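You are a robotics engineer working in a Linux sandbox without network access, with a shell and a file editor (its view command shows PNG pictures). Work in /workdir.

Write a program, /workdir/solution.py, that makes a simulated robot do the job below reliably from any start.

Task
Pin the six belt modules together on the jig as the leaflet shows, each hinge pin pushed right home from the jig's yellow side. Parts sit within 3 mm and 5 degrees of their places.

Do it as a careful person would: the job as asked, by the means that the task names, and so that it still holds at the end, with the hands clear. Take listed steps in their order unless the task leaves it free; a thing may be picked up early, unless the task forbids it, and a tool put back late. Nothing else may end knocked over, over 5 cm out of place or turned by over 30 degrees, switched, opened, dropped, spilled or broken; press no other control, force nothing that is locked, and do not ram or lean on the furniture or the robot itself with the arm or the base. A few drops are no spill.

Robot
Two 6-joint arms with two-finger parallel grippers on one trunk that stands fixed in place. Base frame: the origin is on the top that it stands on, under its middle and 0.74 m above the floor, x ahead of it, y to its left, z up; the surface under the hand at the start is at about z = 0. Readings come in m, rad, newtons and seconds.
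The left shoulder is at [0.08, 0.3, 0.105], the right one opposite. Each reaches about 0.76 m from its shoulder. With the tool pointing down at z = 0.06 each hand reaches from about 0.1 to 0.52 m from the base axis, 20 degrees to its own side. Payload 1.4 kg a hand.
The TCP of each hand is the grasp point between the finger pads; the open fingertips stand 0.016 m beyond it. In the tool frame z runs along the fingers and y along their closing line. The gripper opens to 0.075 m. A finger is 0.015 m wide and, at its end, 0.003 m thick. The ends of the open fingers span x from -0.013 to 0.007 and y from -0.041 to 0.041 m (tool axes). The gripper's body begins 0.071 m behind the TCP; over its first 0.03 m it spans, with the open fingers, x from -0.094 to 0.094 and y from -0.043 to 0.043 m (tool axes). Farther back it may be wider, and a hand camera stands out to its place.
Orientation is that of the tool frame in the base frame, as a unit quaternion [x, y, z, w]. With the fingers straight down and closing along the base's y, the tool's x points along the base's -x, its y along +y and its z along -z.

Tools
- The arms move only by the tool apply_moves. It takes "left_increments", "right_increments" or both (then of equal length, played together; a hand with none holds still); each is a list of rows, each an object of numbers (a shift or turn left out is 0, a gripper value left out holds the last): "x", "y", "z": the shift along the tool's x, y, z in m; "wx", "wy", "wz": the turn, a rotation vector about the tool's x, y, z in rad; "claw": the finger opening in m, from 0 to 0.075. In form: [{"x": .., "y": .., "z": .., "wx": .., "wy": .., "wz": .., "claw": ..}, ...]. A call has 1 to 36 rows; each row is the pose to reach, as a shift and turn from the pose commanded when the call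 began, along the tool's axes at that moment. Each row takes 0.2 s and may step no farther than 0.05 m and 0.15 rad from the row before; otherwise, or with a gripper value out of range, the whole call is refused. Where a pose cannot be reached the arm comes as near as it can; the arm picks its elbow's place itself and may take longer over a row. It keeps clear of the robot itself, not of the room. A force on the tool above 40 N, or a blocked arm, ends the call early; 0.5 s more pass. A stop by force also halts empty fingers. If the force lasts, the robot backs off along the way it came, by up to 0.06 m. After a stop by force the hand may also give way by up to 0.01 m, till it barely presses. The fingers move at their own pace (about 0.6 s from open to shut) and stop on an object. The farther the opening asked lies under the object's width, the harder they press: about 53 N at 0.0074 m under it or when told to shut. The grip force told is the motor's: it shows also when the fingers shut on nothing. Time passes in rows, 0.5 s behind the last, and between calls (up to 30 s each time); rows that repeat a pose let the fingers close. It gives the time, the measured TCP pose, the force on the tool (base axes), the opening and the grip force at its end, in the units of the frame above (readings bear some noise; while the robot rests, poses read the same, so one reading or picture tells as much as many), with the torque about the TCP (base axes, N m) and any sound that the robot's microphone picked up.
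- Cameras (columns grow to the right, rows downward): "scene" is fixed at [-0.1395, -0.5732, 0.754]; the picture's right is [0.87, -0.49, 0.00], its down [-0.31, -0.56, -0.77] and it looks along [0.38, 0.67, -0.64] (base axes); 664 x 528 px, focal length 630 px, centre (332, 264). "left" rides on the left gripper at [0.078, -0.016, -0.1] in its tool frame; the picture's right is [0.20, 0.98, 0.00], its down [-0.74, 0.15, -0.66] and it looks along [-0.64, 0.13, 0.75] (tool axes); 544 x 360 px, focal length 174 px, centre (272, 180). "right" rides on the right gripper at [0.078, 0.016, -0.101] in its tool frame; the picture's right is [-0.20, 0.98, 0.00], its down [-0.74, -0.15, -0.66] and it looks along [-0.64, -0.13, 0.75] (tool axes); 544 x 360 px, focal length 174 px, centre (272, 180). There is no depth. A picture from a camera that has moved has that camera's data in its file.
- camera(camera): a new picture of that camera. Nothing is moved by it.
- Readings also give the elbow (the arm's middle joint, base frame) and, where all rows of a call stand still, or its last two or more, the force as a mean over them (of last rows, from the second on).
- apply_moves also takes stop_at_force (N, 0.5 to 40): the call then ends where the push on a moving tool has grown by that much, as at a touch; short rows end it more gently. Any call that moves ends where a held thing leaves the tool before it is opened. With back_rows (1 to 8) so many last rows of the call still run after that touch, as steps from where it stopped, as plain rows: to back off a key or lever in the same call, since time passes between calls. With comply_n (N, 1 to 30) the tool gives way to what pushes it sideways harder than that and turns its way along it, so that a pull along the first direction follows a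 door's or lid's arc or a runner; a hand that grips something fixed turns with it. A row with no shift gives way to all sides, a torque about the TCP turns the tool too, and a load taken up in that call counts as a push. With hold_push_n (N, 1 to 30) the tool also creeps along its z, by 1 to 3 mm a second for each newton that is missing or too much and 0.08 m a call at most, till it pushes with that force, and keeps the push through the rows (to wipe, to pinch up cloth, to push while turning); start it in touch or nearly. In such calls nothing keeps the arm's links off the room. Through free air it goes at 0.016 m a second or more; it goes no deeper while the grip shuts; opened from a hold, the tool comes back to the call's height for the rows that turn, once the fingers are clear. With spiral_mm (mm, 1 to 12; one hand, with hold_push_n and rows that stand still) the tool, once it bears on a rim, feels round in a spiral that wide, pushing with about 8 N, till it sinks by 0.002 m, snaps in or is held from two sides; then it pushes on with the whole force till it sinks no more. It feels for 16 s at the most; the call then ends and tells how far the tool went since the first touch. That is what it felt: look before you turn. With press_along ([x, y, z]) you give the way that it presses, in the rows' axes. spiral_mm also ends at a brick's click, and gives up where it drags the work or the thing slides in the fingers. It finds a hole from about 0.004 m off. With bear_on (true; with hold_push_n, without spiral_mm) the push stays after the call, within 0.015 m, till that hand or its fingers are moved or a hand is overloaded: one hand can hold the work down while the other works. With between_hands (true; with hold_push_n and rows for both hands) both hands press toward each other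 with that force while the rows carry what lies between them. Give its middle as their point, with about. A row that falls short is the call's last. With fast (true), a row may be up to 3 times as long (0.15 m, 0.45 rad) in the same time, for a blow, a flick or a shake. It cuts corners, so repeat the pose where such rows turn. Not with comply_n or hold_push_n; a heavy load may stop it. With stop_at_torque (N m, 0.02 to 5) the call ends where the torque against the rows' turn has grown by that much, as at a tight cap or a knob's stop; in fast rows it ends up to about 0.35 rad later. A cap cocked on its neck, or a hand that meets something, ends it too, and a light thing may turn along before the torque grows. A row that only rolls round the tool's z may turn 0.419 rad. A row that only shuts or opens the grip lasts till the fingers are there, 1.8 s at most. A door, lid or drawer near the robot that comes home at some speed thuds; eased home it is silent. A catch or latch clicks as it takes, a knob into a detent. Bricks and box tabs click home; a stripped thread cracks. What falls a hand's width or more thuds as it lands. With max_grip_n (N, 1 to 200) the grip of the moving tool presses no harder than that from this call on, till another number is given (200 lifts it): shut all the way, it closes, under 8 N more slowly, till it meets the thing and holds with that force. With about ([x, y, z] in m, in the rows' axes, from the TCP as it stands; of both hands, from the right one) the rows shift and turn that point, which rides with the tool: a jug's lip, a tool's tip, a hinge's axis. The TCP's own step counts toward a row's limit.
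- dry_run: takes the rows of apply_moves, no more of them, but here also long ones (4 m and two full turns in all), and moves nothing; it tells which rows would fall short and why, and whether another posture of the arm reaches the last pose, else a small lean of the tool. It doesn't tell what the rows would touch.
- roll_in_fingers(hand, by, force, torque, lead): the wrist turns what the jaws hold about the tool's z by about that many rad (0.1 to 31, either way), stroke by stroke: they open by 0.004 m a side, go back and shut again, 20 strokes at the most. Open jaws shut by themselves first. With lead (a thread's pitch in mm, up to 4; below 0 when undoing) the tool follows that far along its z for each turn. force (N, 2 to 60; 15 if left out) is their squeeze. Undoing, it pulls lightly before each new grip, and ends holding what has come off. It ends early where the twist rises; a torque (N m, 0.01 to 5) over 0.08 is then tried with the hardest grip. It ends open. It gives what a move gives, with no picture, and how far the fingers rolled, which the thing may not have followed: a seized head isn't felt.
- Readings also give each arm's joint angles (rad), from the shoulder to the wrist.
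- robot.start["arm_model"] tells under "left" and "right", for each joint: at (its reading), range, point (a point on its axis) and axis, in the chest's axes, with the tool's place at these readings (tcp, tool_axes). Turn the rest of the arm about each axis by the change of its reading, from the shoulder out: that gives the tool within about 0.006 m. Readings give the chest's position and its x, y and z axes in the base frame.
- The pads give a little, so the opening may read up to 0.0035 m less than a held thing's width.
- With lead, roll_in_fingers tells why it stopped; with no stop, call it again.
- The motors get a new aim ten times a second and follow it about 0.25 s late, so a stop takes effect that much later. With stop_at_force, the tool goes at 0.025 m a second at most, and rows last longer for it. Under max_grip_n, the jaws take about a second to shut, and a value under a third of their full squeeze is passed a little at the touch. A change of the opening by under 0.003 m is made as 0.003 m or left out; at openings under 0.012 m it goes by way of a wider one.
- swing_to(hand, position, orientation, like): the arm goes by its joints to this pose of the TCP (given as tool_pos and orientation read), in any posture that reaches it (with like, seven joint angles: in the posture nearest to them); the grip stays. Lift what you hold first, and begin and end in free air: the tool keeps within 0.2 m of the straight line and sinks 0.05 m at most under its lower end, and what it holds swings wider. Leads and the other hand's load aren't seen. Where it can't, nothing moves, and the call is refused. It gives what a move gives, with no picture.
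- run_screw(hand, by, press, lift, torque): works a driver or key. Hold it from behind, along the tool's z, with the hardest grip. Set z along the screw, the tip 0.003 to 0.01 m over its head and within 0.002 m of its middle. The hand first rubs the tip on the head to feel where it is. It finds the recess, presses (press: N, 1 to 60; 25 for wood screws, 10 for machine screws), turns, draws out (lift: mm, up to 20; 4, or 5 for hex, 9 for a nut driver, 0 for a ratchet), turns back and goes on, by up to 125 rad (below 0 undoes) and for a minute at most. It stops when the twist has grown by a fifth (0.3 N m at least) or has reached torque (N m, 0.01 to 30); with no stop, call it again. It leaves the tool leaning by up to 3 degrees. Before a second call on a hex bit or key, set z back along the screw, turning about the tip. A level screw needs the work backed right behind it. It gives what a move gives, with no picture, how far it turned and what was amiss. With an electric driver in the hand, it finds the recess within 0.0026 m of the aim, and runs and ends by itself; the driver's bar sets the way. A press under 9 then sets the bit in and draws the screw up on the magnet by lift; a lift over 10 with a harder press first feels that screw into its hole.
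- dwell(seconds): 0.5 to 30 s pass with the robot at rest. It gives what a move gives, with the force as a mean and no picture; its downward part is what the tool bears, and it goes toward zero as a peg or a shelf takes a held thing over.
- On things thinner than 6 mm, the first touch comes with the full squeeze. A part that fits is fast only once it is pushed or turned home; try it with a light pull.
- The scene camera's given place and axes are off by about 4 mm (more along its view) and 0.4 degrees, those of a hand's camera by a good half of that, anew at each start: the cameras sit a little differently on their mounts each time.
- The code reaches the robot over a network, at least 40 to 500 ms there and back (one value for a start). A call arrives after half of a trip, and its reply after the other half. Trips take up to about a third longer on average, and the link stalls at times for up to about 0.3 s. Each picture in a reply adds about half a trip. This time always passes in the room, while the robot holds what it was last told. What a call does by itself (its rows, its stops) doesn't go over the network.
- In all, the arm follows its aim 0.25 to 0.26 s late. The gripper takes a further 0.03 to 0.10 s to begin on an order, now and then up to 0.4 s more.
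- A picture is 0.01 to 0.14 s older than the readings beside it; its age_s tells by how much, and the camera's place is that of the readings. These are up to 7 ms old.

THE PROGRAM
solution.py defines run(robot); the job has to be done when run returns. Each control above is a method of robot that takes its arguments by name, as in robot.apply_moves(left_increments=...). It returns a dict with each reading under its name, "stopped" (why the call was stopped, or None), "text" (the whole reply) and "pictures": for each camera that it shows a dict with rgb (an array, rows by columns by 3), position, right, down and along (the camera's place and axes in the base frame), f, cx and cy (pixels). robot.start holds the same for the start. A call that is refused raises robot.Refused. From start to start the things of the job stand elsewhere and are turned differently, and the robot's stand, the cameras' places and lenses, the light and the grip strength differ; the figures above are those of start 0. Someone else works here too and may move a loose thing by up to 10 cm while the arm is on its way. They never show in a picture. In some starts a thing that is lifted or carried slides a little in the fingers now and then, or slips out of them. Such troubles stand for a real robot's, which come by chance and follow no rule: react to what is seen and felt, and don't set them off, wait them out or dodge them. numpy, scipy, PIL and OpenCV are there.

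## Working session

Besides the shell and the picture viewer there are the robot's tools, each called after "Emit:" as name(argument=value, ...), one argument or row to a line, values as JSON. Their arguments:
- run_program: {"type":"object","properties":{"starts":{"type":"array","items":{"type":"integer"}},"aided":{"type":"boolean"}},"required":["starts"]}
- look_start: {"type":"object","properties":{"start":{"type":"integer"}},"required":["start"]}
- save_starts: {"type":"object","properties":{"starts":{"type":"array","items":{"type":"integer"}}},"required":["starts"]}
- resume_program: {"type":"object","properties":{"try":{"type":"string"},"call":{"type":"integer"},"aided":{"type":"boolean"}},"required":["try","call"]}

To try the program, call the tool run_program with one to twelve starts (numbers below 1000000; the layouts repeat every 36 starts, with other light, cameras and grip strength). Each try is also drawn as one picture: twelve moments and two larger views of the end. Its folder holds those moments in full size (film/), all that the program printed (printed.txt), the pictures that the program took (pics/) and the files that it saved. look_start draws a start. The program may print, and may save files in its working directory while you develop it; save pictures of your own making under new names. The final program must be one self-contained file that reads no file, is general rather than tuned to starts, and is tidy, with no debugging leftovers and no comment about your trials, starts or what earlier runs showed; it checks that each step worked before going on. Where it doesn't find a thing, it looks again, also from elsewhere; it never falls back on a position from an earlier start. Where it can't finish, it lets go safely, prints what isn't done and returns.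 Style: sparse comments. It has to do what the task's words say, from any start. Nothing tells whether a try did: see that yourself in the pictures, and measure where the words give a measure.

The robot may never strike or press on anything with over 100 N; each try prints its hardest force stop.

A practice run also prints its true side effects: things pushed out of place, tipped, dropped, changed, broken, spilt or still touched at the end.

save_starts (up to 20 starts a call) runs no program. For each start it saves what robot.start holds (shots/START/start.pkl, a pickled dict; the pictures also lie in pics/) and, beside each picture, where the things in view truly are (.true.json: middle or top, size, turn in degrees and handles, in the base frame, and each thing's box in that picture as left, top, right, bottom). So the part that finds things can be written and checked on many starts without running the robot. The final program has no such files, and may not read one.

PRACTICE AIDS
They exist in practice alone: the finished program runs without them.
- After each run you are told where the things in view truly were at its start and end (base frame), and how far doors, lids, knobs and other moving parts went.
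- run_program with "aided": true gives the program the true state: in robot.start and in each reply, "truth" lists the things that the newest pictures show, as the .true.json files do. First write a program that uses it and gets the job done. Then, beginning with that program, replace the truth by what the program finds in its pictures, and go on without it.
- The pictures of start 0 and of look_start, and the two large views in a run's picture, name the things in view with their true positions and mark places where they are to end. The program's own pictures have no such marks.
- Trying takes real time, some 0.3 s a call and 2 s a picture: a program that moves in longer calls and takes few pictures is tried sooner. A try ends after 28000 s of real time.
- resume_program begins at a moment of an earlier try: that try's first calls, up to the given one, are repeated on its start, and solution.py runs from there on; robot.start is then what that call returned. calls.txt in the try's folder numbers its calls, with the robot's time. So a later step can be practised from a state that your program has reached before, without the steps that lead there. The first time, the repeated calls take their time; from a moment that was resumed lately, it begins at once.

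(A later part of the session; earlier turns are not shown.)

View /workdir/tmp/a.png

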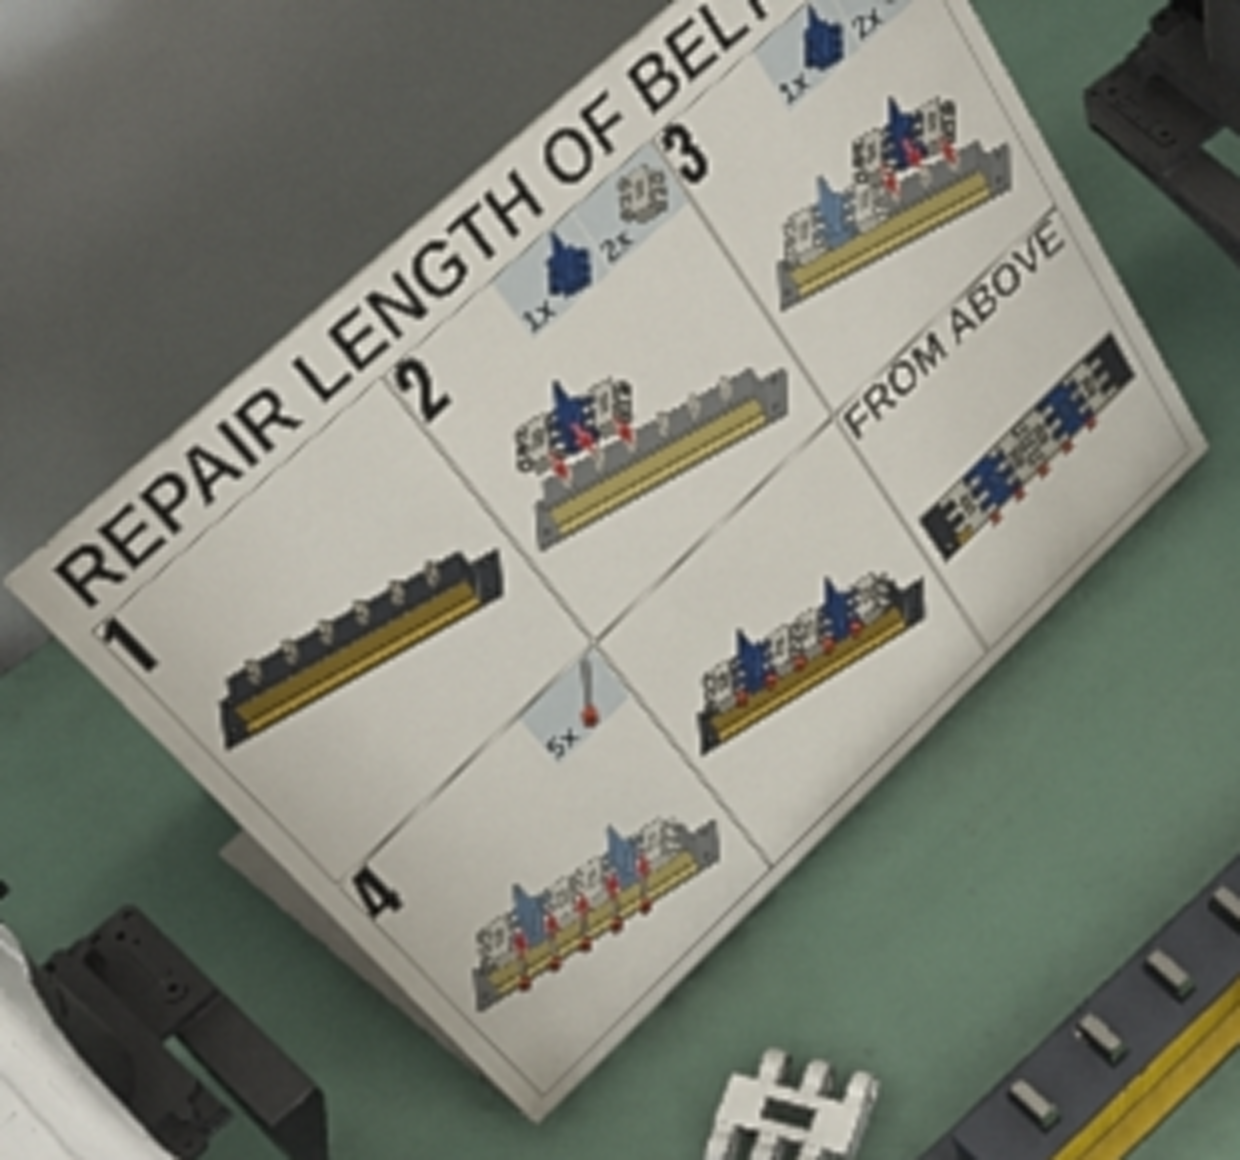

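View /workdir/tmp/b.png

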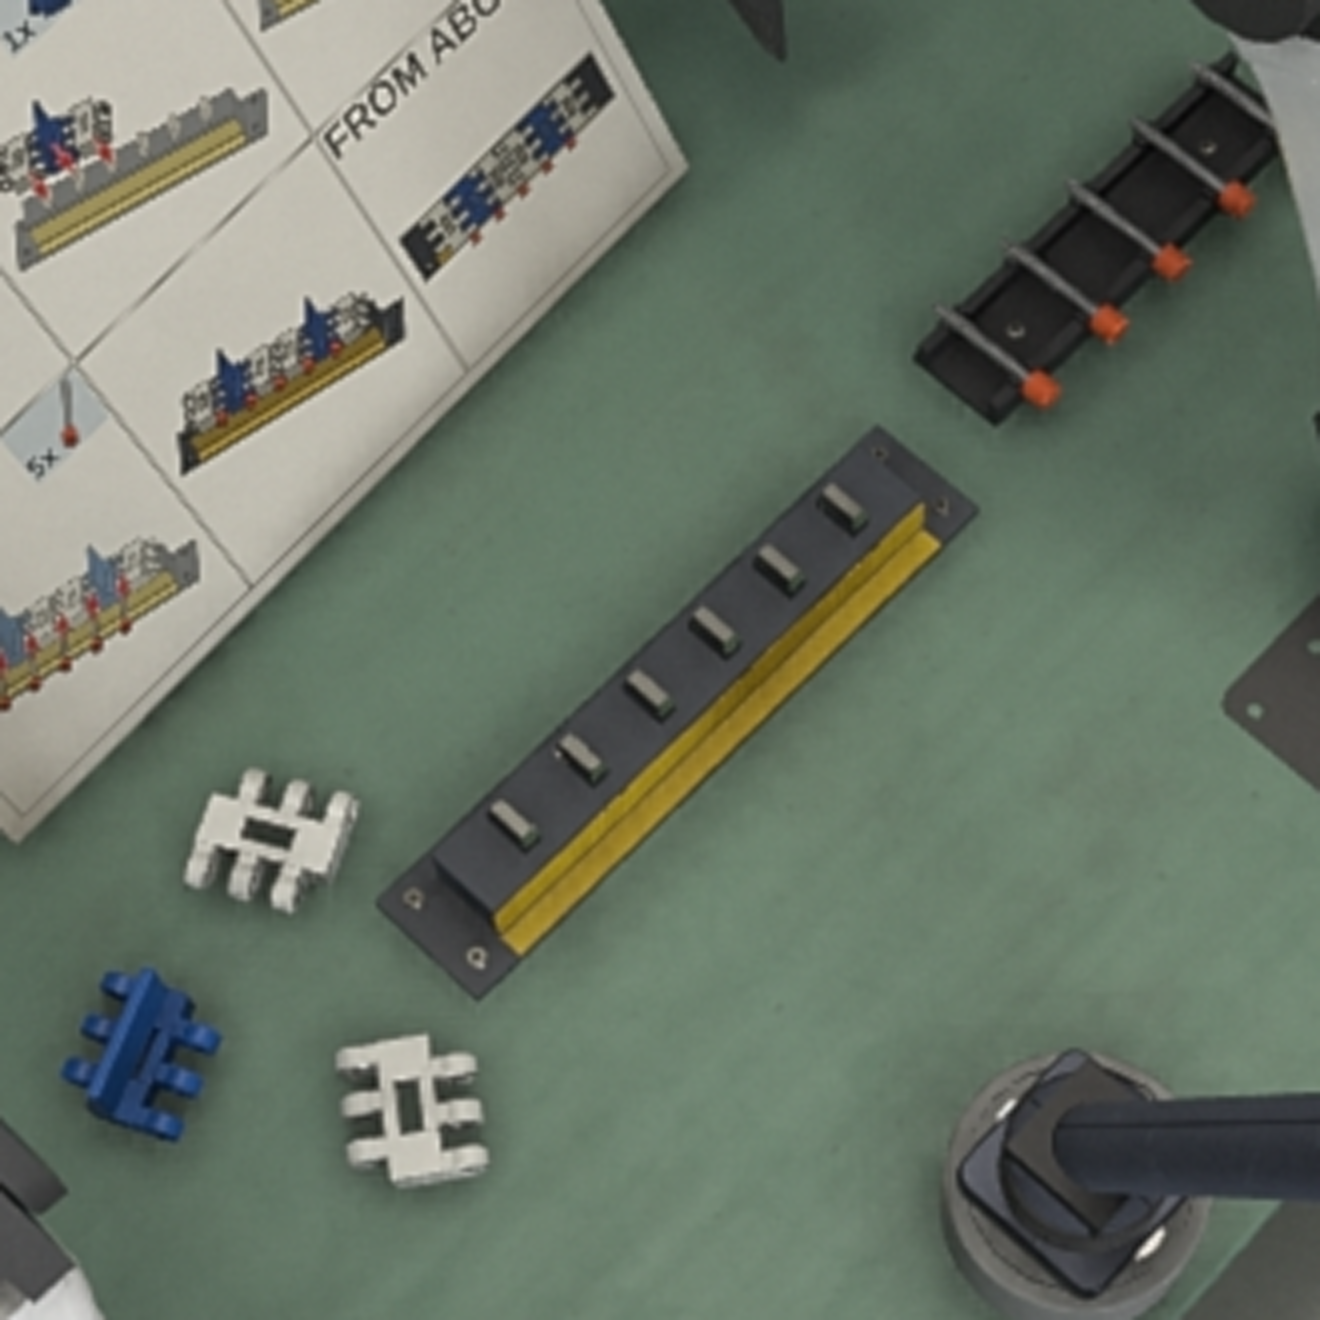

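View /workdir/runs/003_start1/pics/000_scene.png

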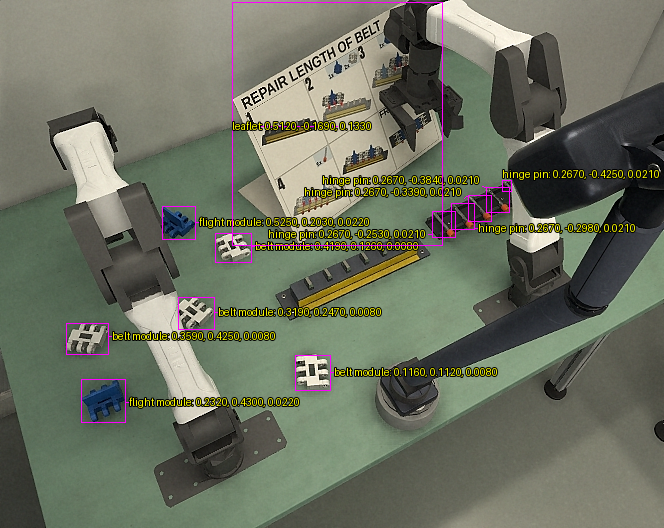

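```bash
cd /workdir; cat > tmp/lf.py <<'E'
import pickle, numpy as np, cv2, json
def proj(p,X):
    d=np.asarray(X)-p['position']; z=d@p['along']
    return np.stack([p['cx']+p['f']*(d@p['right'])/z,p['cy']+p['f']*(d@p['down'])/z],-1)
out=[]
for i in range(36):
    s=pickle.load(open(f'shots/{i}/start.pkl','rb'))
    t=[x for x in json.load(open(f'shots/{i}/pics/000_scene.true.json'))['things'] if x['name']=='leaflet']
    if not t: continue
    t=t[0]; p=s['pictures']['scene']
    a=np.radians(t['yaw']); u=np.array([np.cos(a),np.sin(a),0]); v=np.array([-np.sin(a),np.cos(a),0])
    c=np.array(t['centre']); c[2]=0
    bot=c-v*0.0965; top=c+v*0.02+[0,0,0.265]
    W,H=420,290
    U,V=np.meshgrid(np.linspace(-.21,.21,W),np.linspace(1,0,H))
    X=bot+U[...,None]*u+V[...,None]*(top-bot)
    q=proj(p,X).astype(np.float32)
    im=cv2.remap(p['rgb'][:,:,::-1],q[...,0],q[...,1],cv2.INTER_CUBIC)
    cv2.putText(im,str(i),(5,20),0,.7,(0,255,255),2)
    out.append(im)
while len(out)%4: out.append(out[0]*0)
cv2.imwrite('tmp/a.png',np.vstack([np.hstack(out[k:k+4]) for k in range(0,len(out),4)]))
E
python3 tmp/lf.py
```

```text
(no output)
```

View /workdir/tmp/a.png

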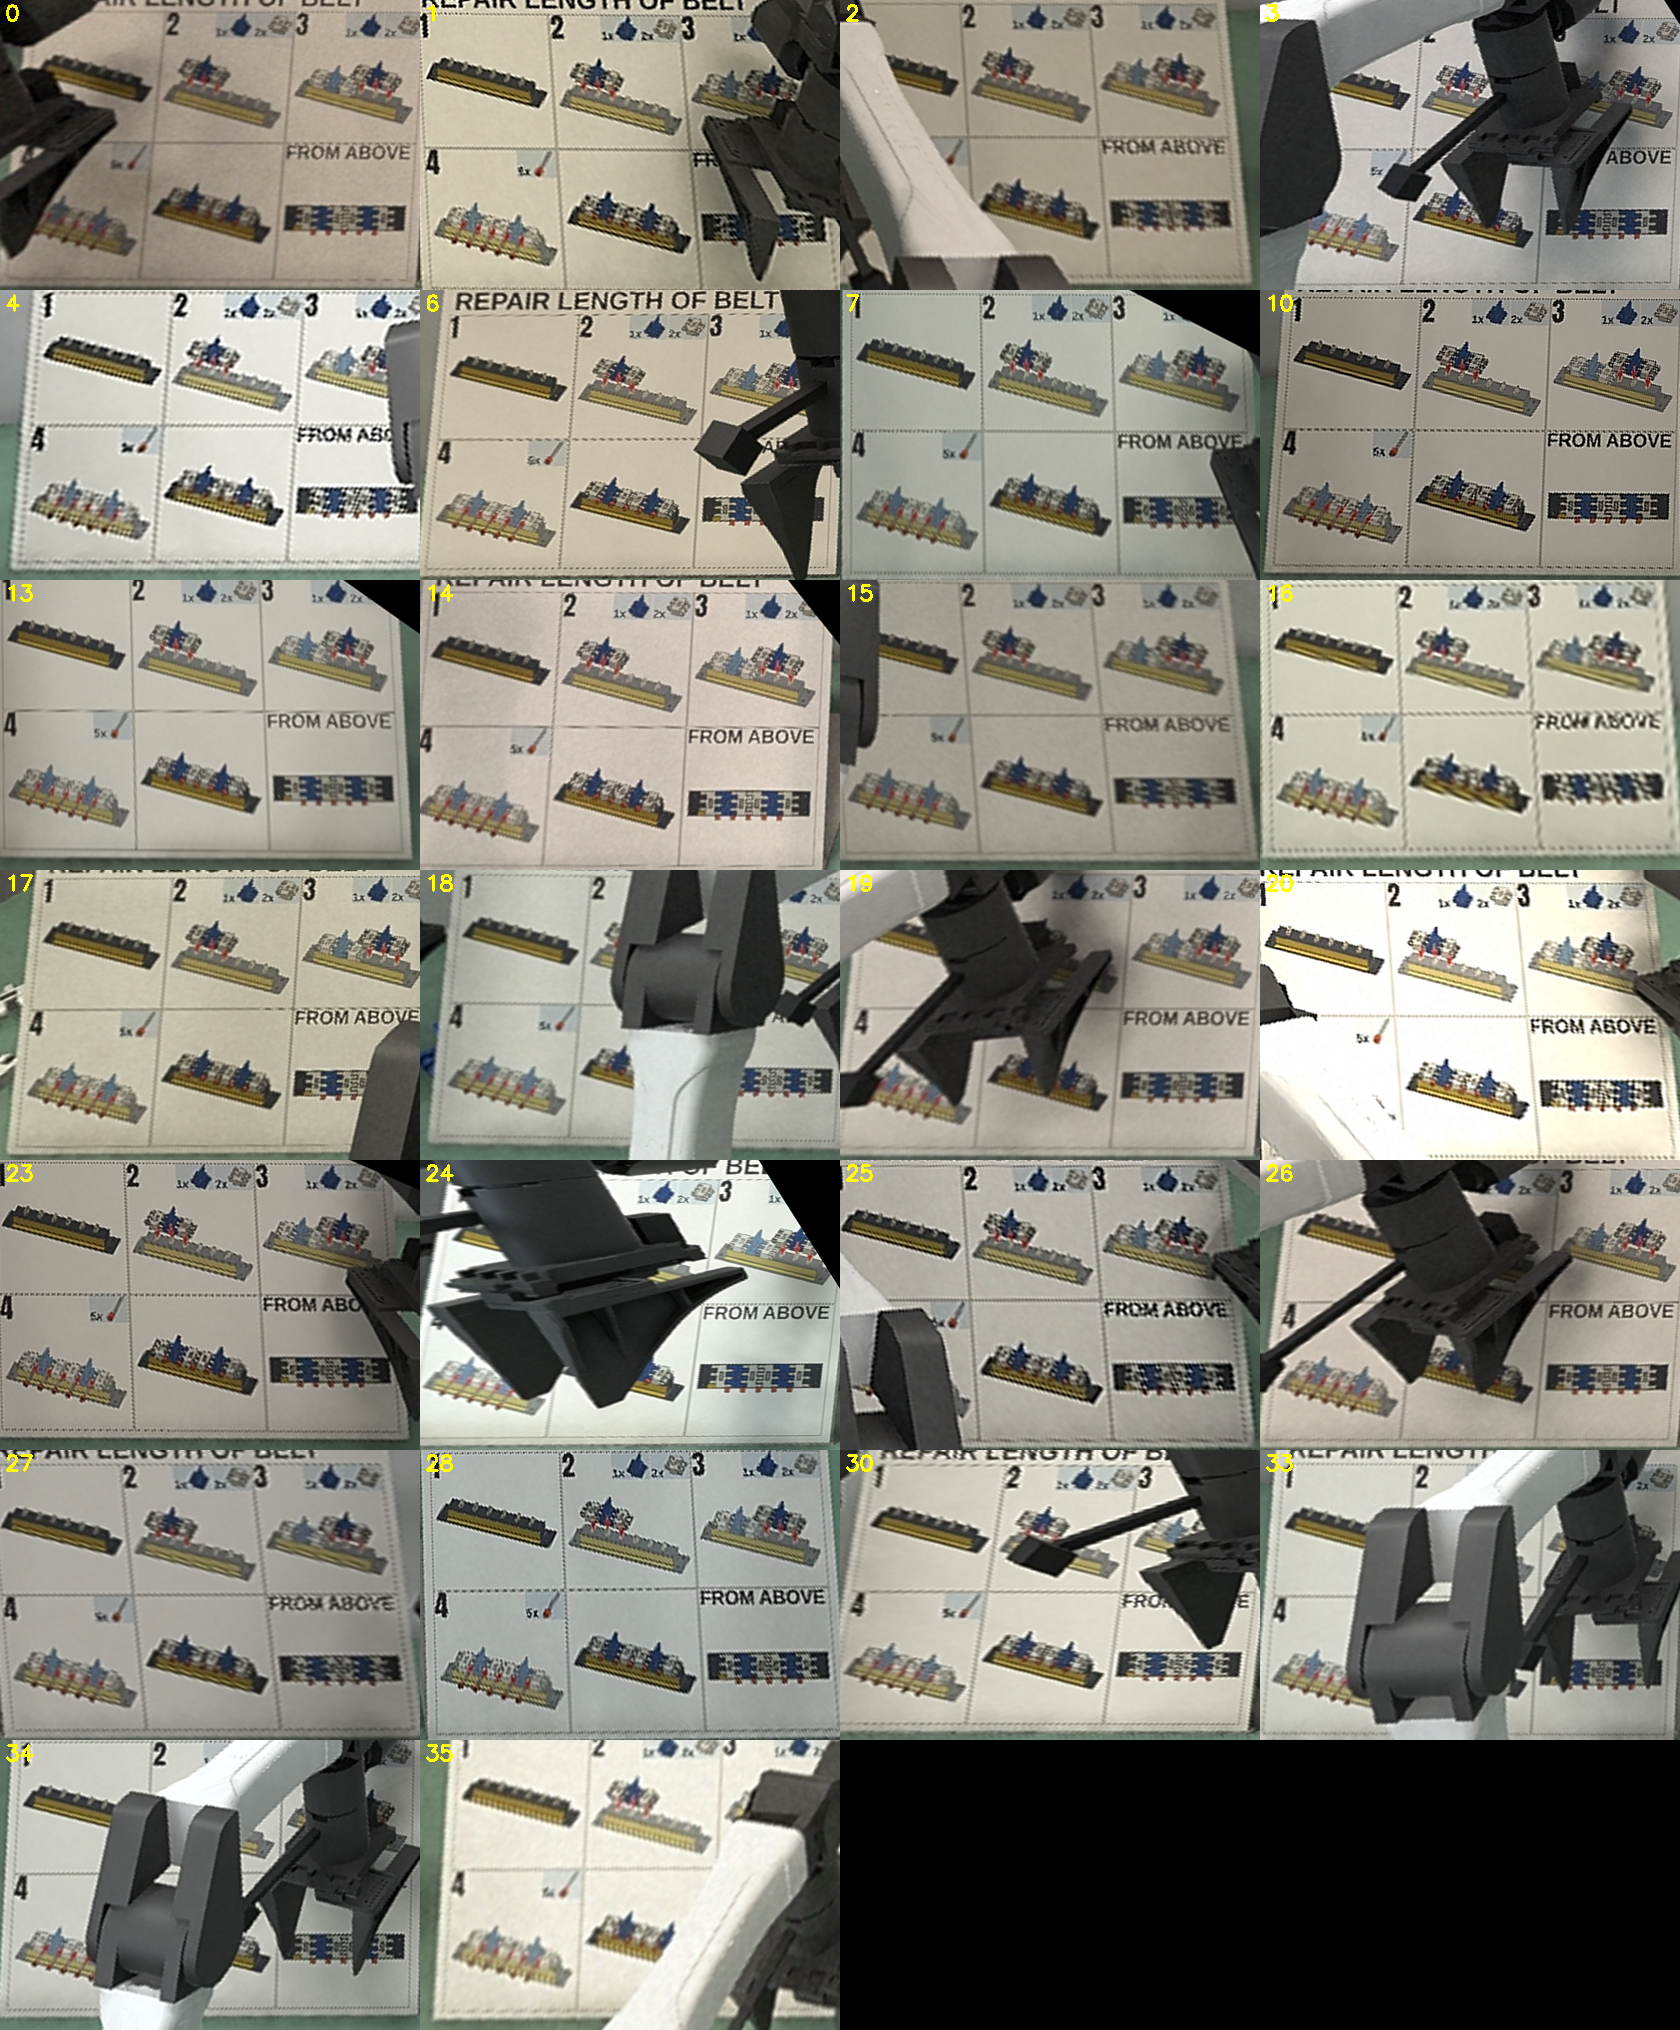

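```bash
cd /workdir; cat > tmp/lay.py <<'E'
import pickle, numpy as np, cv2, json
for i in range(36):
    T={}
    for c in ['scene','left','right']:
        for x in json.load(open(f'shots/{i}/pics/000_{c}.true.json'))['things']:
            T[(x['name'],tuple(x['centre']))]=x
    T=list(T.values())
    pins=sorted([x for x in T if x['name']=='hinge pin'],key=lambda x:-x['centre'][1])
    lf=[(x['centre'][:2],x['yaw']) for x in T if x['name']=='leaflet']
    print(i,'pin',pins[0]['centre'][:2],pins[-1]['centre'][:2],pins[0]['yaw'],len(pins),'lf',lf, ' '.join(f"{x['name'][0]}({x['centre'][0]:.2f},{x['centre'][1]:.2f})" for x in T if 'module' in x['name']))
E
python3 tmp/lay.py
```

```text
0 pin [0.217, -0.003] [0.217, -0.175] -90.0 5 lf [([0.462, 0.191], -84.0)] b(0.17,0.42) f(0.30,0.48) b(0.29,0.37) b(0.13,0.55) f(0.03,0.63) b(0.33,0.65)
1 pin [0.267, -0.253] [0.267, -0.425] -90.0 5 lf [([0.512, -0.169], -75.0)] b(0.12,0.11) f(0.53,0.20) b(0.42,0.13) b(0.32,0.25) f(0.23,0.43) b(0.36,0.42)
2 pin [0.267, -0.153] [0.267, -0.325] -90.0 5 lf [([0.521, 0.009], -91.0)] b(0.16,0.08) f(0.30,0.35) b(0.34,0.24) b(0.21,0.29) f(0.17,0.47) b(0.45,0.33)
3 pin [0.217, -0.403] [0.217, -0.575] -90.0 5 lf [([0.503, -0.192], -86.0)] b(0.12,-0.13) f(0.25,0.10) b(0.30,-0.12) b(0.27,-0.01) f(0.14,0.16) b(0.37,0.11)
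4 pin [0.267, -0.153] [0.267, -0.325] -90.0 4 lf [([0.54, 0.011], -107.0)] b(0.15,0.15) f(0.44,0.30) b(0.34,0.21) b(0.31,0.34) f(0.20,0.51)
5 pin [0.267, -0.353] [0.267, -0.525] -90.0 5 lf [] b(0.16,-0.00) f(0.36,0.10) b(0.35,0.01) b(0.27,0.12) f(0.10,0.10) b(0.33,0.24)
6 pin [0.267, -0.403] [0.267, -0.575] -90.0 5 lf [([0.495, -0.312], -91.0)] b(0.23,0.02) f(0.33,0.10) b(0.38,-0.01) b(0.12,0.14) f(0.33,0.25) b(0.47,0.19)
7 pin [0.267, -0.253] [0.267, -0.425] -90.0 5 lf [([0.489, -0.102], -94.0)] b(0.10,0.10) f(0.47,0.22) b(0.33,0.17) b(0.19,0.18) f(0.19,0.43) b(0.30,0.33)
8 pin [0.267, -0.403] [0.267, -0.575] -90.0 5 lf [] b(0.16,-0.04) f(0.46,0.03) b(0.34,0.01) b(0.25,0.01) f(0.33,0.25) b(0.46,0.13)
9 pin [0.267, 0.047] [0.267, -0.125] -90.0 5 lf [] b(0.14,0.41) f(0.29,0.50) b(0.36,0.34) b(0.12,0.56) f(0.18,0.66) b(0.35,0.59)
10 pin [0.267, -0.153] [0.267, -0.325] -90.0 5 lf [([0.53, 0.001], -95.0)] b(0.16,0.14) f(0.38,0.39) b(0.23,0.31) b(0.22,0.40) f(0.09,0.49) b(0.48,0.38)
11 pin [0.167, -0.403] [0.167, -0.575] -90.0 5 lf [] b(0.03,-0.11) f(0.28,0.10) b(0.25,-0.01) b(0.14,0.01) f(0.13,0.20) b(0.44,0.17)
12 pin [0.267, -0.403] [0.267, -0.575] -90.0 5 lf [] b(0.20,0.03) f(0.38,0.10) b(0.38,0.01) b(0.12,0.13) f(0.15,0.22) b(0.32,0.24)
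13 pin [0.267, -0.253] [0.267, -0.425] -90.0 5 lf [([0.518, -0.022], -86.0)] b(0.21,0.15) f(0.30,0.21) b(0.33,0.11) b(0.16,0.30) f(0.27,0.40) b(0.38,0.37)
14 pin [0.167, 0.047] [0.167, -0.125] -90.0 5 lf [([0.447, 0.218], -83.0)] b(-0.01,0.41) f(0.33,0.51) b(0.25,0.40) b(0.19,0.60) f(0.05,0.61) b(0.41,0.63)
15 pin [0.267, -0.153] [0.267, -0.325] -90.0 5 lf [([0.468, -0.011], -76.0)] b(0.11,0.13) f(0.46,0.35) b(0.35,0.31) b(0.25,0.29) f(0.22,0.40) b(0.36,0.47)
16 pin [0.267, -0.353] [0.267, -0.525] -90.0 5 lf [([0.542, -0.104], -75.0)] b(0.12,0.09) f(0.36,0.18) b(0.32,0.07) b(0.23,0.12) f(0.25,0.25) b(0.40,0.33)
17 pin [0.267, 0.047] [0.267, -0.084] -90.0 4 lf [([0.455, 0.215], -78.0)] b(0.18,0.46) f(0.56,0.56) b(0.38,0.53) b(0.26,0.49) f(0.13,0.67) b(0.46,0.63)
18 pin [0.267, -0.198] [0.267, -0.325] -90.0 4 lf [([0.479, -0.009], -83.0)] b(0.16,0.15) f(0.48,0.28) b(0.30,0.26) b(0.17,0.37) f(0.33,0.34) b(0.42,0.41)
19 pin [0.217, -0.453] [0.217, -0.625] -90.0 5 lf [([0.501, -0.299], -95.0)] b(0.22,-0.01) f(0.11,-0.02) b(0.33,-0.06) b(0.05,0.11) f(0.32,0.09) b(0.31,0.24)
20 pin [0.267, -0.253] [0.267, -0.425] -90.0 5 lf [([0.553, -0.087], -102.0)] b(0.13,-0.00) f(0.47,0.20) b(0.37,0.16) b(0.09,0.11) f(0.20,0.36) b(0.34,0.28)
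21 pin [0.267, -0.403] [0.267, -0.575] -90.0 5 lf [] b(0.17,-0.02) f(0.33,0.03) b(0.34,-0.08) b(0.30,0.12) f(0.32,0.22) b(0.42,0.17)
22 pin [0.267, 0.047] [0.267, -0.125] -90.0 5 lf [] b(0.19,0.46) f(0.45,0.52) b(0.30,0.48) b(0.25,0.59) f(0.09,0.75) b(0.25,0.70)
23 pin [0.267, -0.253] [0.267, -0.425] -90.0 5 lf [([0.536, -0.101], -89.0)] b(0.12,0.16) f(0.40,0.17) b(0.36,0.07) b(0.23,0.23) f(0.24,0.36) b(0.34,0.33)
24 pin [0.267, -0.253] [0.267, -0.425] -90.0 5 lf [([0.454, -0.135], -81.0)] f(0.40,0.27) b(0.44,0.18) b(0.16,0.25) f(0.28,0.31) b(0.37,0.43)
25 pin [0.267, -0.153] [0.267, -0.325] -90.0 5 lf [([0.436, -0.065], -95.0)] b(0.27,0.31) f(0.38,0.35) b(0.41,0.24) b(0.13,0.38) f(0.23,0.55) b(0.34,0.47)
26 pin [0.217, -0.403] [0.217, -0.575] -90.0 5 lf [([0.49, -0.246], -80.0)] b(0.11,-0.00) f(0.26,0.09) b(0.29,-0.07) b(0.10,0.12) f(0.22,0.29) b(0.39,0.17)
27 pin [0.267, -0.253] [0.267, -0.425] -90.0 5 lf [([0.554, -0.097], -70.0)] b(0.14,0.06) f(0.41,0.25) b(0.34,-0.01) b(0.29,0.30) f(0.30,0.44) b(0.55,0.26)
28 pin [0.217, -0.403] [0.217, -0.575] -90.0 5 lf [([0.414, -0.31], -101.0)] b(0.06,-0.15) f(0.27,0.05) b(0.27,-0.04) b(0.10,-0.03) f(0.18,0.16) b(0.40,0.19)
29 pin [0.267, 0.047] [0.267, -0.125] -90.0 5 lf [] b(0.13,0.44) f(0.31,0.61) b(0.40,0.47) b(0.25,0.52) f(0.17,0.68) b(0.54,0.56)
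30 pin [0.267, -0.253] [0.267, -0.425] -90.0 5 lf [([0.516, -0.01], -90.0)] b(0.28,0.20) f(0.40,0.26) b(0.36,0.03) b(0.12,0.12) f(0.21,0.34) b(0.31,0.36)
31 pin [0.267, -0.403] [0.267, -0.575] -90.0 5 lf [] b(0.17,-0.01) f(0.42,0.07) b(0.29,0.04) b(0.12,0.08) f(0.31,0.23) b(0.46,0.16)
32 pin [0.267, -0.403] [0.267, -0.575] -90.0 5 lf [] b(0.14,0.00) f(0.32,0.11) b(0.34,0.03) b(0.20,0.10) f(0.25,0.23) b(0.41,0.20)
33 pin [0.267, -0.253] [0.267, -0.425] -90.0 5 lf [([0.431, -0.128], -91.0)] b(0.07,0.11) f(0.34,0.26) b(0.39,0.14) b(0.18,0.30) f(0.22,0.42) b(0.32,0.38)
34 pin [0.267, -0.253] [0.267, -0.425] -90.0 5 lf [([0.481, -0.14], -76.0)] b(0.15,0.11) f(0.36,0.29) b(0.35,0.18) b(0.21,0.23) b(0.31,0.41)
35 pin [0.267, -0.253] [0.267, -0.425] -90.0 5 lf [([0.529, -0.07], -82.0)] b(0.08,0.09) f(0.47,0.24) b(0.20,0.16) b(0.23,0.25) f(0.38,0.45) b(0.35,0.30)
```

```bash
cd /workdir; cat > solution.py <<'E'
import numpy as np, time, pickle
from scipy.spatial.transform import Rotation as Rot

DOWN = np.diag([-1., 1., -1.])
def Rz(a): return Rot.from_rotvec([0,0,a]).as_matrix()
def Ry(a): return Rot.from_rotvec([0,a,0]).as_matrix()

def run(robot):
    log=[]
    def rec(tag,r):
        log.append((tag,r))
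        print('---',tag,round(time.time()-t0,2),list(r.get('pictures',{}).keys()))
        return r
    t0=time.time()
    print([m for m in dir(robot) if not m.startswith('_')])
    print(robot.start.keys())
    r=rec('up',robot.apply_moves(left_increments=[{'z':-0.03},{'z':-0.06}]))
    print(r['text']); print(r.keys())
    r=rec('dry',robot.dry_run(left_increments=[{'x':-0.1},{'x':-0.3}]))
    print(r)
    def swing(h,p,R,tag):
        try:
            r=rec('swing '+tag,robot.swing_to(hand=h,position=list(map(float,p)),orientation=list(map(float,Rot.from_matrix(R).as_quat()))))
        except robot.Refused as e:
            print('refused',tag,e); return
        print(p,r[h+'_tool_pos'],r[h+'_orientation'],r[h+'_joint angles'],r['clock'])
        r=rec('cam '+tag,robot.camera(camera=h))
        return r
    r=swing('left',[0.30,0.2,0.10],DOWN,'a'); print(r['text'])
    swing('left',[0.33,0.11,0.07],DOWN,'white')
    swing('left',[0.36,0.11,0.045],DOWN,'white2')
    swing('left',[0.33,0.11,0.08],DOWN,'white')
    swing('left',[0.30,0.21,0.08],DOWN,'blue')
    swing('left',[0.30,0.21,0.08],Rz(-1.2)@DOWN,'blue2')
    swing('left',[0.30,0.21,0.08],Rz(0.8)@DOWN,'blue3')
    swing('left',[0.30,0.02,0.10],DOWN,'jig')
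    swing('left',[0.30,0.02,0.07],DOWN,'jig2')
    swing('left',[0.27,0.02,0.08],Rz(-1.4)@DOWN,'jig3')
    swing('right',[0.30,-0.3,0.10],DOWN,'rack')
    swing('right',[0.30,-0.3,0.06],DOWN,'rack2')
    swing('right',[0.26,-0.25,0.06],Rz(1.4)@DOWN,'rack3')
    r=rec('dwell',robot.dwell(seconds=1)); print(r['text'])
    pickle.dump(log,open('log.pkl','wb'))
E
```

```text
(no output)
```

Emit:
run_program(
  starts=[13],
  aided=true,
)

```text
start 13: the program ran to its end; ended at 29 s after 29 calls; force stops 0; side effects: none; picture: runs/004_start13/film.png
truly, at the start (base frame, m): belt module middle [0.21, 0.149, 0.008], turned 53.0 degrees; flight module middle [0.304, 0.207, 0.022], turned 25.0 degrees; belt module middle [0.333, 0.11, 0.008], turned 117.0 degrees; belt module middle [0.164, 0.304, 0.008], turned 149.0 degrees; flight module middle [0.273, 0.398, 0.022], turned 51.0 degrees; belt module middle [0.376, 0.368, 0.008], turned -30.0 degrees; hinge pin middle [0.267, -0.253, 0.021], turned -90.0 degrees; hinge pin middle [0.267, -0.298, 0.021], turned -90.0 degrees; hinge pin middle [0.267, -0.339, 0.021], turned -90.0 degrees; hinge pin middle [0.267, -0.384, 0.021], turned -90.0 degrees; hinge pin middle [0.267, -0.425, 0.021], turned -90.0 degrees; leaflet middle [0.518, -0.022, 0.133], turned -86.0 degrees
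truly, at the end (base frame, m): flight module middle [0.304, 0.207, 0.022], turned 25.0 degrees; belt module middle [0.333, 0.11, 0.008], turned 117.0 degrees; belt module middle [0.164, 0.304, 0.008], turned 149.0 degrees; flight module middle [0.273, 0.398, 0.022], turned 51.0 degrees; belt module middle [0.376, 0.368, 0.008], turned -30.0 degrees; hinge pin middle [0.267, -0.253, 0.021], turned -90.0 degrees; hinge pin middle [0.267, -0.298, 0.021], turned -90.0 degrees; hinge pin middle [0.267, -0.339, 0.021], turned -90.0 degrees; hinge pin middle [0.267, -0.384, 0.021], turned -90.0 degrees; hinge pin middle [0.267, -0.425, 0.021], turned -90.0 degrees; leaflet middle [0.518, -0.022, 0.133], turned -86.0 degrees
 [0.0, 1.0, -0.006, 0.0] [0.541, 0.377, 0.0, 1.553, 1.204, 1.56, 0.541] 8.2
--- cam white 8.0 ['left']
--- swing blue 8.95 []
[0.3, 0.21, 0.08] [0.2999, 0.209, 0.0796] [-0.002, 1.0, -0.002, -0.003] [0.305, 0.12, 0.0, 1.88, 1.145, 1.566, 0.309] 10.1
--- cam blue 9.68 ['left']
--- swing blue2 10.89 []
[0.3, 0.21, 0.08] [0.3, 0.2104, 0.0796] [0.562, 0.827, 0.0, -0.002] [0.471, 0.08, 0.0, 1.925, 1.141, 1.571, -0.724] 12.1
--- cam blue2 11.66 ['left']
--- swing blue3 12.8 []
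[0.3, 0.21, 0.08] [0.3, 0.2096, 0.0796] [-0.388, 0.922, 0.001, -0.001] [0.215, 0.04, 0.0, 1.967, 1.14, 1.571, 1.012] 14.4
--- cam blue3 13.82 ['left']
--- swing jig 14.87 []
[0.3, 0.02, 0.1] [0.2986, 0.0191, 0.1012] [0.001, 1.0, -0.003, -0.001] [0.78, 0.496, 0.0, 1.299, 1.346, 1.566, 0.778] 16.5
--- cam jig 16.07 ['left']
--- swing jig2 16.82 []
[0.3, 0.02, 0.07] [0.2984, 0.0183, 0.0732] [0.001, 1.0, -0.002, -0.002] [0.782, 0.504, 0.0, 1.398, 1.239, 1.566, 0.78] 18.2
--- cam jig2 17.62 ['left']
--- swing jig3 18.62 []
[0.27, 0.02, 0.08] [0.2701, 0.02, 0.0783] [0.644, 0.765, 0.0, -0.002] [0.977, 0.469, 0.0, 1.429, 1.248, 1.569, -0.422] 20.3
--- cam jig3 19.48 ['left']
--- swing rack 20.43 []
[0.3, -0.3, 0.1] [0.3006, -0.2992, 0.0993] [0.002, 1.0, 0.002, -0.002] [0.0, 0.056, 0.0, 1.869, 1.22, 1.567, 0.003] 22.3
--- cam rack 21.52 ['right']
--- swing rack2 22.29 []
[0.3, -0.3, 0.06] [0.3012, -0.2986, 0.0616] [0.0, 1.0, 0.001, 0.003] [0.003, 0.075, 0.0, 2.0, 1.059, 1.569, 0.003] 24.0
--- cam rack2 23.12 ['right']
--- swing rack3 24.2 []
[0.26, -0.25, 0.06] [0.2604, -0.2487, 0.0599] [-0.644, 0.765, 0.003, 0.0] [0.422, -0.131, 0.0, 2.208, 1.066, 1.566, -0.976] 26.0
--- cam rack3 25.07 ['right']
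--- dwell 26.18 []
clock: 28.5
left_tool_pos: [0.2703, 0.0197, 0.0784]
left_orientation: [0.644, 0.765, 0.0, -0.001]
left_wrist_force: [0.8, 0.3, -0.2]
left_mean force: [0.49, -0.55, 0.14]
left_torque: [-0.02, 0.0, 0.02]
left_width: 0.075
left_finger_force: 0.1
left_joint angles: [0.977, 0.468, 0.0, 1.429, 1.246, 1.569, -0.422]
left_elbow: [0.1381, 0.1849, 0.3409]
right_tool_pos: [0.2605, -0.2488, 0.0599]
right_orientation: [-0.643, 0.766, 0.002, 0.0]
right_wrist_force: [0.8, 0.4, -0.2]
right_mean force: [0.55, 0.23, 0.22]
right_torque: [0.02, 0.01, -0.01]
right_width: 0.075
right_finger_force: 0.0
right_joint angles: [0.422, -0.131, 0.0, 2.208, 1.065, 1.566, -0.976]
right_elbow: [0.047, -0.3062, 0.367]
chest position: [-0.0001, -0.0, 0.1049]
chest axes: [[1.0, 0.0, 0.0], [0.0, 1.0, 0.0], [0.0, 0.0, 1.0]]
```

```bash
cd /workdir; ls runs/004_start13 runs/004_start13/pics runs/004_start13/film | head -100; head -c 5000 runs/004_start13/printed.txt; head -8 runs/004_start13/calls.txt
```

```text
runs/004_start13:
calls.txt
film
film.png
log.pkl
pics
printed.txt
solution.py

runs/004_start13/film:
00_0s.png
01_5s.png
02_5s.png
03_10s.png
04_10s.png
05_16s.png
06_16s.png
07_22s.png
08_22s.png
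09_28s.png
10_28s.png
11_29s.png

runs/004_start13/pics:
000_left.json
000_left.png
000_right.json
000_right.png
000_scene.json
000_scene.png
004_left.json
004_left.png
006_left.json
006_left.png
009_left.json
009_left.png
011_left.json
011_left.png
013_left.json
013_left.png
016_left.json
016_left.png
018_left.json
018_left.png
021_left.json
021_left.png
023_left.json
023_left.png
025_left.json
025_left.png
028_right.json
028_right.png
030_right.json
030_right.png
032_right.json
032_right.png
['Refused', 'start']
dict_keys(['stopped', 'text', 'clock', 'left_tool_pos', 'left_orientation', 'left_wrist_force', 'left_torque', 'left_width', 'left_finger_force', 'left_joint angles', 'left_elbow', 'right_tool_pos', 'right_orientation', 'right_wrist_force', 'right_torque', 'right_width', 'right_finger_force', 'right_joint angles', 'right_elbow', 'chest position', 'chest axes', 'truth', 'pictures', 'arm_model'])
--- up 0.77 []
clock: 1.1
left_tool_pos: [0.399, 0.2959, 0.1479]
left_orientation: [0.0, 1.0, -0.003, -0.004]
left_wrist_force: [1.9, -0.1, 1.4]
left_torque: [-0.01, -0.01, 0.0]
left_width: 0.075
left_finger_force: 0.1
left_joint angles: [0.009, 0.459, 0.0, 1.168, 1.524, 1.566, 0.009]
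left_elbow: [0.197, 0.2991, 0.3422]
left hand out of reach, approached as far as the arm can: row 2 (row 2: joint 4 at its end (1 is at the shoulder); short by 0.022 m and 0.0 rad)
right_tool_pos: [0.3979, -0.2962, 0.1185]
right_orientation: [-0.001, 1.0, 0.003, -0.017]
right_wrist_force: [-0.2, -1.0, 0.3]
right_torque: [-0.01, 0.01, 0.01]
right_width: 0.075
right_finger_force: 0.1
right_joint angles: [0.007, 0.466, 0.0, 1.281, 1.429, 1.566, 0.007]
right_elbow: [0.1989, -0.2991, 0.3408]
left joints allow a turn about the tool's z of: [2.094, -2.094]
chest position: [-0.0001, -0.0, 0.1049]
chest axes: [[1.0, 0.0, 0.0], [0.0, 1.0, 0.0], [0.0, 0.0, 1.0]]
dict_keys(['stopped', 'text', 'clock', 'left_tool_pos', 'left_orientation', 'left_wrist_force', 'left_torque', 'left_width', 'left_finger_force', 'left_joint angles', 'left_elbow', 'left hand out of reach, approached as far as the arm can', 'right_tool_pos', 'right_orientation', 'right_wrist_force', 'right_torque', 'right_width', 'right_finger_force', 'right_joint angles', 'right_elbow', "left joints allow a turn about the tool's z of", 'chest position', 'chest axes', 'truth', 'pictures'])
--- dry 1.09 []
{'stopped': None, 'text': 'left hand would fall short: row 1, 2 (row 1: joint 4 at its end (1 is at the shoulder); short by 0.095 m and 0.0 rad; no clear posture reaches the last pose from here)', 'left hand would fall short': 'row 1, 2 (row 1: joint 4 at its end (1 is at the shoulder); short by 0.095 m and 0.0 rad; no clear posture reaches the last pose from here)', 'truth': [{'name': 'belt module', 'centre': [0.21, 0.149, 0.008], 'size': [0.054, 0.055, 0.016], 'yaw': 53.0, 'tilt': 0, 'foot_top_z': [0.0, 0.016]}, {'name': 'flight module', 'centre': [0.304, 0.207, 0.022], 'size': [0.054, 0.055, 0.044], 'yaw': 25.0, 'tilt':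 0, 'foot_top_z': [0.0, 0.044]}, {'name': 'belt module', 'centre': [0.333, 0.11, 0.008], 'size': [0.054, 0.055, 0.016], 'yaw': 117.0, 'tilt': 0, 'foot_top_z': [0.0, 0.016]}, {'name': 'belt module', 'centre': [0.164, 0.304, 0.008], 'size': [0.054, 0.055, 0.016], 'yaw': 149.0, 'tilt': 0, 'foot_top_z': [0.0, 0.016]}, {'name': 'flight module', 'centre': [0.273, 0.398, 0.022], 'size': [0.054, 0.055, 0.044], 'yaw': 51.0, 'tilt': 0, 'foot_top_z': [0.0, 0.044]}, {'name': 'belt module', 'centre': [0.376, 0.368, 0.008], 'size': [0.054, 0.055, 0.016], 'yaw': -30.0, 'tilt': 0, 'foot_top_z': [0.0, 0.016]}, {'name': 'hinge pin', 'centre': [0.267, -0.253, 0.021], 'size': [0.012, 0.068, 0.012], 'yaw': -90.0, 'tilt': 15, 'foot_top_z': [0.014, 0.028]}, {'name': 'hinge pin', 'centre': [0.267, -0.298, 0.021], 'size': [0.012, 0.068, 0.012], 'yaw': -90.0, 'tilt': 15, 'foot_top_z': [0.014, 0.028]}, {'name': 'hinge pin', 'centre': [0.267, -0.339, 0.021], 'size': [0.012, 0.068, 0.012], 'yaw': -90.0, 'tilt': 15, 'foot_top_z': [0.014, 0.028]}, {'name': 'hinge pin', 'centre': [0.267, -0.384, 0.021], 'size': [0.012, 0.068, 0.012], 'yaw': -90.0, 'tilt': 15, 'foot_top_z': [0.014, 0.028]}, {'name': 'hinge pin', 'centre': [0.267, -0.425, 0.021], 'size': [0.012, 0.068, 0.012], 'yaw': -90.0, 'tilt': 15, 'foot_top_z': [0.014, 0.028]}, {'name': 'leaflet', 'centre': [0.518, -0.022, 0.133], 'size': [0.42, 0.193, 0.265], 'yaw': -86.0, 'tilt': 0, 'foot_top_z': [0.0, 0.265]}], 'pictures': {}}
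--- swing a 2.04 []
[0.3, 0.2, 0.1] [0.301, 0.1986, 0.0997] [0.001, 1.0, -0.004, -0.003] [0.337, 0.122, 0.0, 1.798, 1.223, 1.562, 0.335] 3.0
--- cam a 2.82 ['left']
taken
--- swing white 3.74 []
[0.33, 0.11, 0.07] [0.3287, 0.1095, 0.0707] [0.001, 1.0, -0.006, -0.002] [0.543, 0.374, 0.0, 1.597, 1.168, 1.559, 0.541] 4.8
--- cam white 4.49 ['left']
--- swing white2 5.61 []
[0.36, 0.11, 0.045] [0.3571, 0.1089, 0.0456] [-0.001, 1.0, -0.004, -0.004] [0.506, 0.492, 0.0, 1.527, 1.126, 1.56, 0.508] 6.5
--- cam white2 6.37 ['left']
--- swing white 7.21 []
[0.33, 0.11, 0.08] [0.3314, 0.1085, 0.0799] [0.0, 1.0, -0.006, 0.0] [0.541, 0.377, 0.0, 1.553, 1.204, 1.56, 0.541] 8.2
--- cam white 8.0 ['left']
--- swing blue 8.95 []
[0.3, 0.21, 0.08] [0.2999, 0.209, 0.0796] [-0.002, 1.0, -0.002, -0.003] [0.305, 0.12, 0.0, 1.88, 1.145, 1.566, 0.309] 10.1
--- cam blue 9.68 ['left']
--- swing blue2 10.89 []
[0.3, 0.21, 0.08] [0.3, 0.2104, 0.0796] [0.562, 0.827, 0.0, -0.002] [0.471, 0.08, 0.0, 1.925, 1.141, 1.571, -0.724] 12.1
-1 1.1 s apply_moves
2 1.5 s dry_run
3 3.0 s swing_to
4 3.4 s camera
5 4.8 s swing_to
6 5.2 s camera
7 6.5 s swing_to
8 6.9 s camera
```

```bash
cd /workdir; cat > tmp/sheet.py <<'E'
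import sys, cv2, numpy as np, glob, os
# usage: sheet.py out cols scale files...
out,cols,sc=sys.argv[1],int(sys.argv[2]),float(sys.argv[3])
crop=None
files=sys.argv[4:]
if files[0].startswith('crop='):
    crop=list(map(int,files[0][5:].split(','))); files=files[1:]
ims=[]
for f in files:
    im=cv2.imread(f)
    if crop: im=im[crop[1]:crop[3],crop[0]:crop[2]]
    im=cv2.resize(im,None,fx=sc,fy=sc,interpolation=cv2.INTER_CUBIC if sc>1 else cv2.INTER_AREA)
    cv2.putText(im,os.path.basename(f)[:-4],(5,18),0,.6,(0,255,255),1)
    ims.append(im)
H=max(i.shape[0] for i in ims); W=max(i.shape[1] for i in ims)
ims=[cv2.copyMakeBorder(i,0,H-i.shape[0],0,W-i.shape[1],0) for i in ims]
while len(ims)%cols: ims.append(ims[0]*0)
cv2.imwrite(out,np.vstack([np.hstack(ims[k:k+cols]) for k in range(0,len(ims),cols)]))
E
python3 tmp/sheet.py tmp/a.png 3 1.1 $(ls runs/004_start13/pics/*.png | grep -v 000_ | grep -v 011_)
```

```text
(no output)
```

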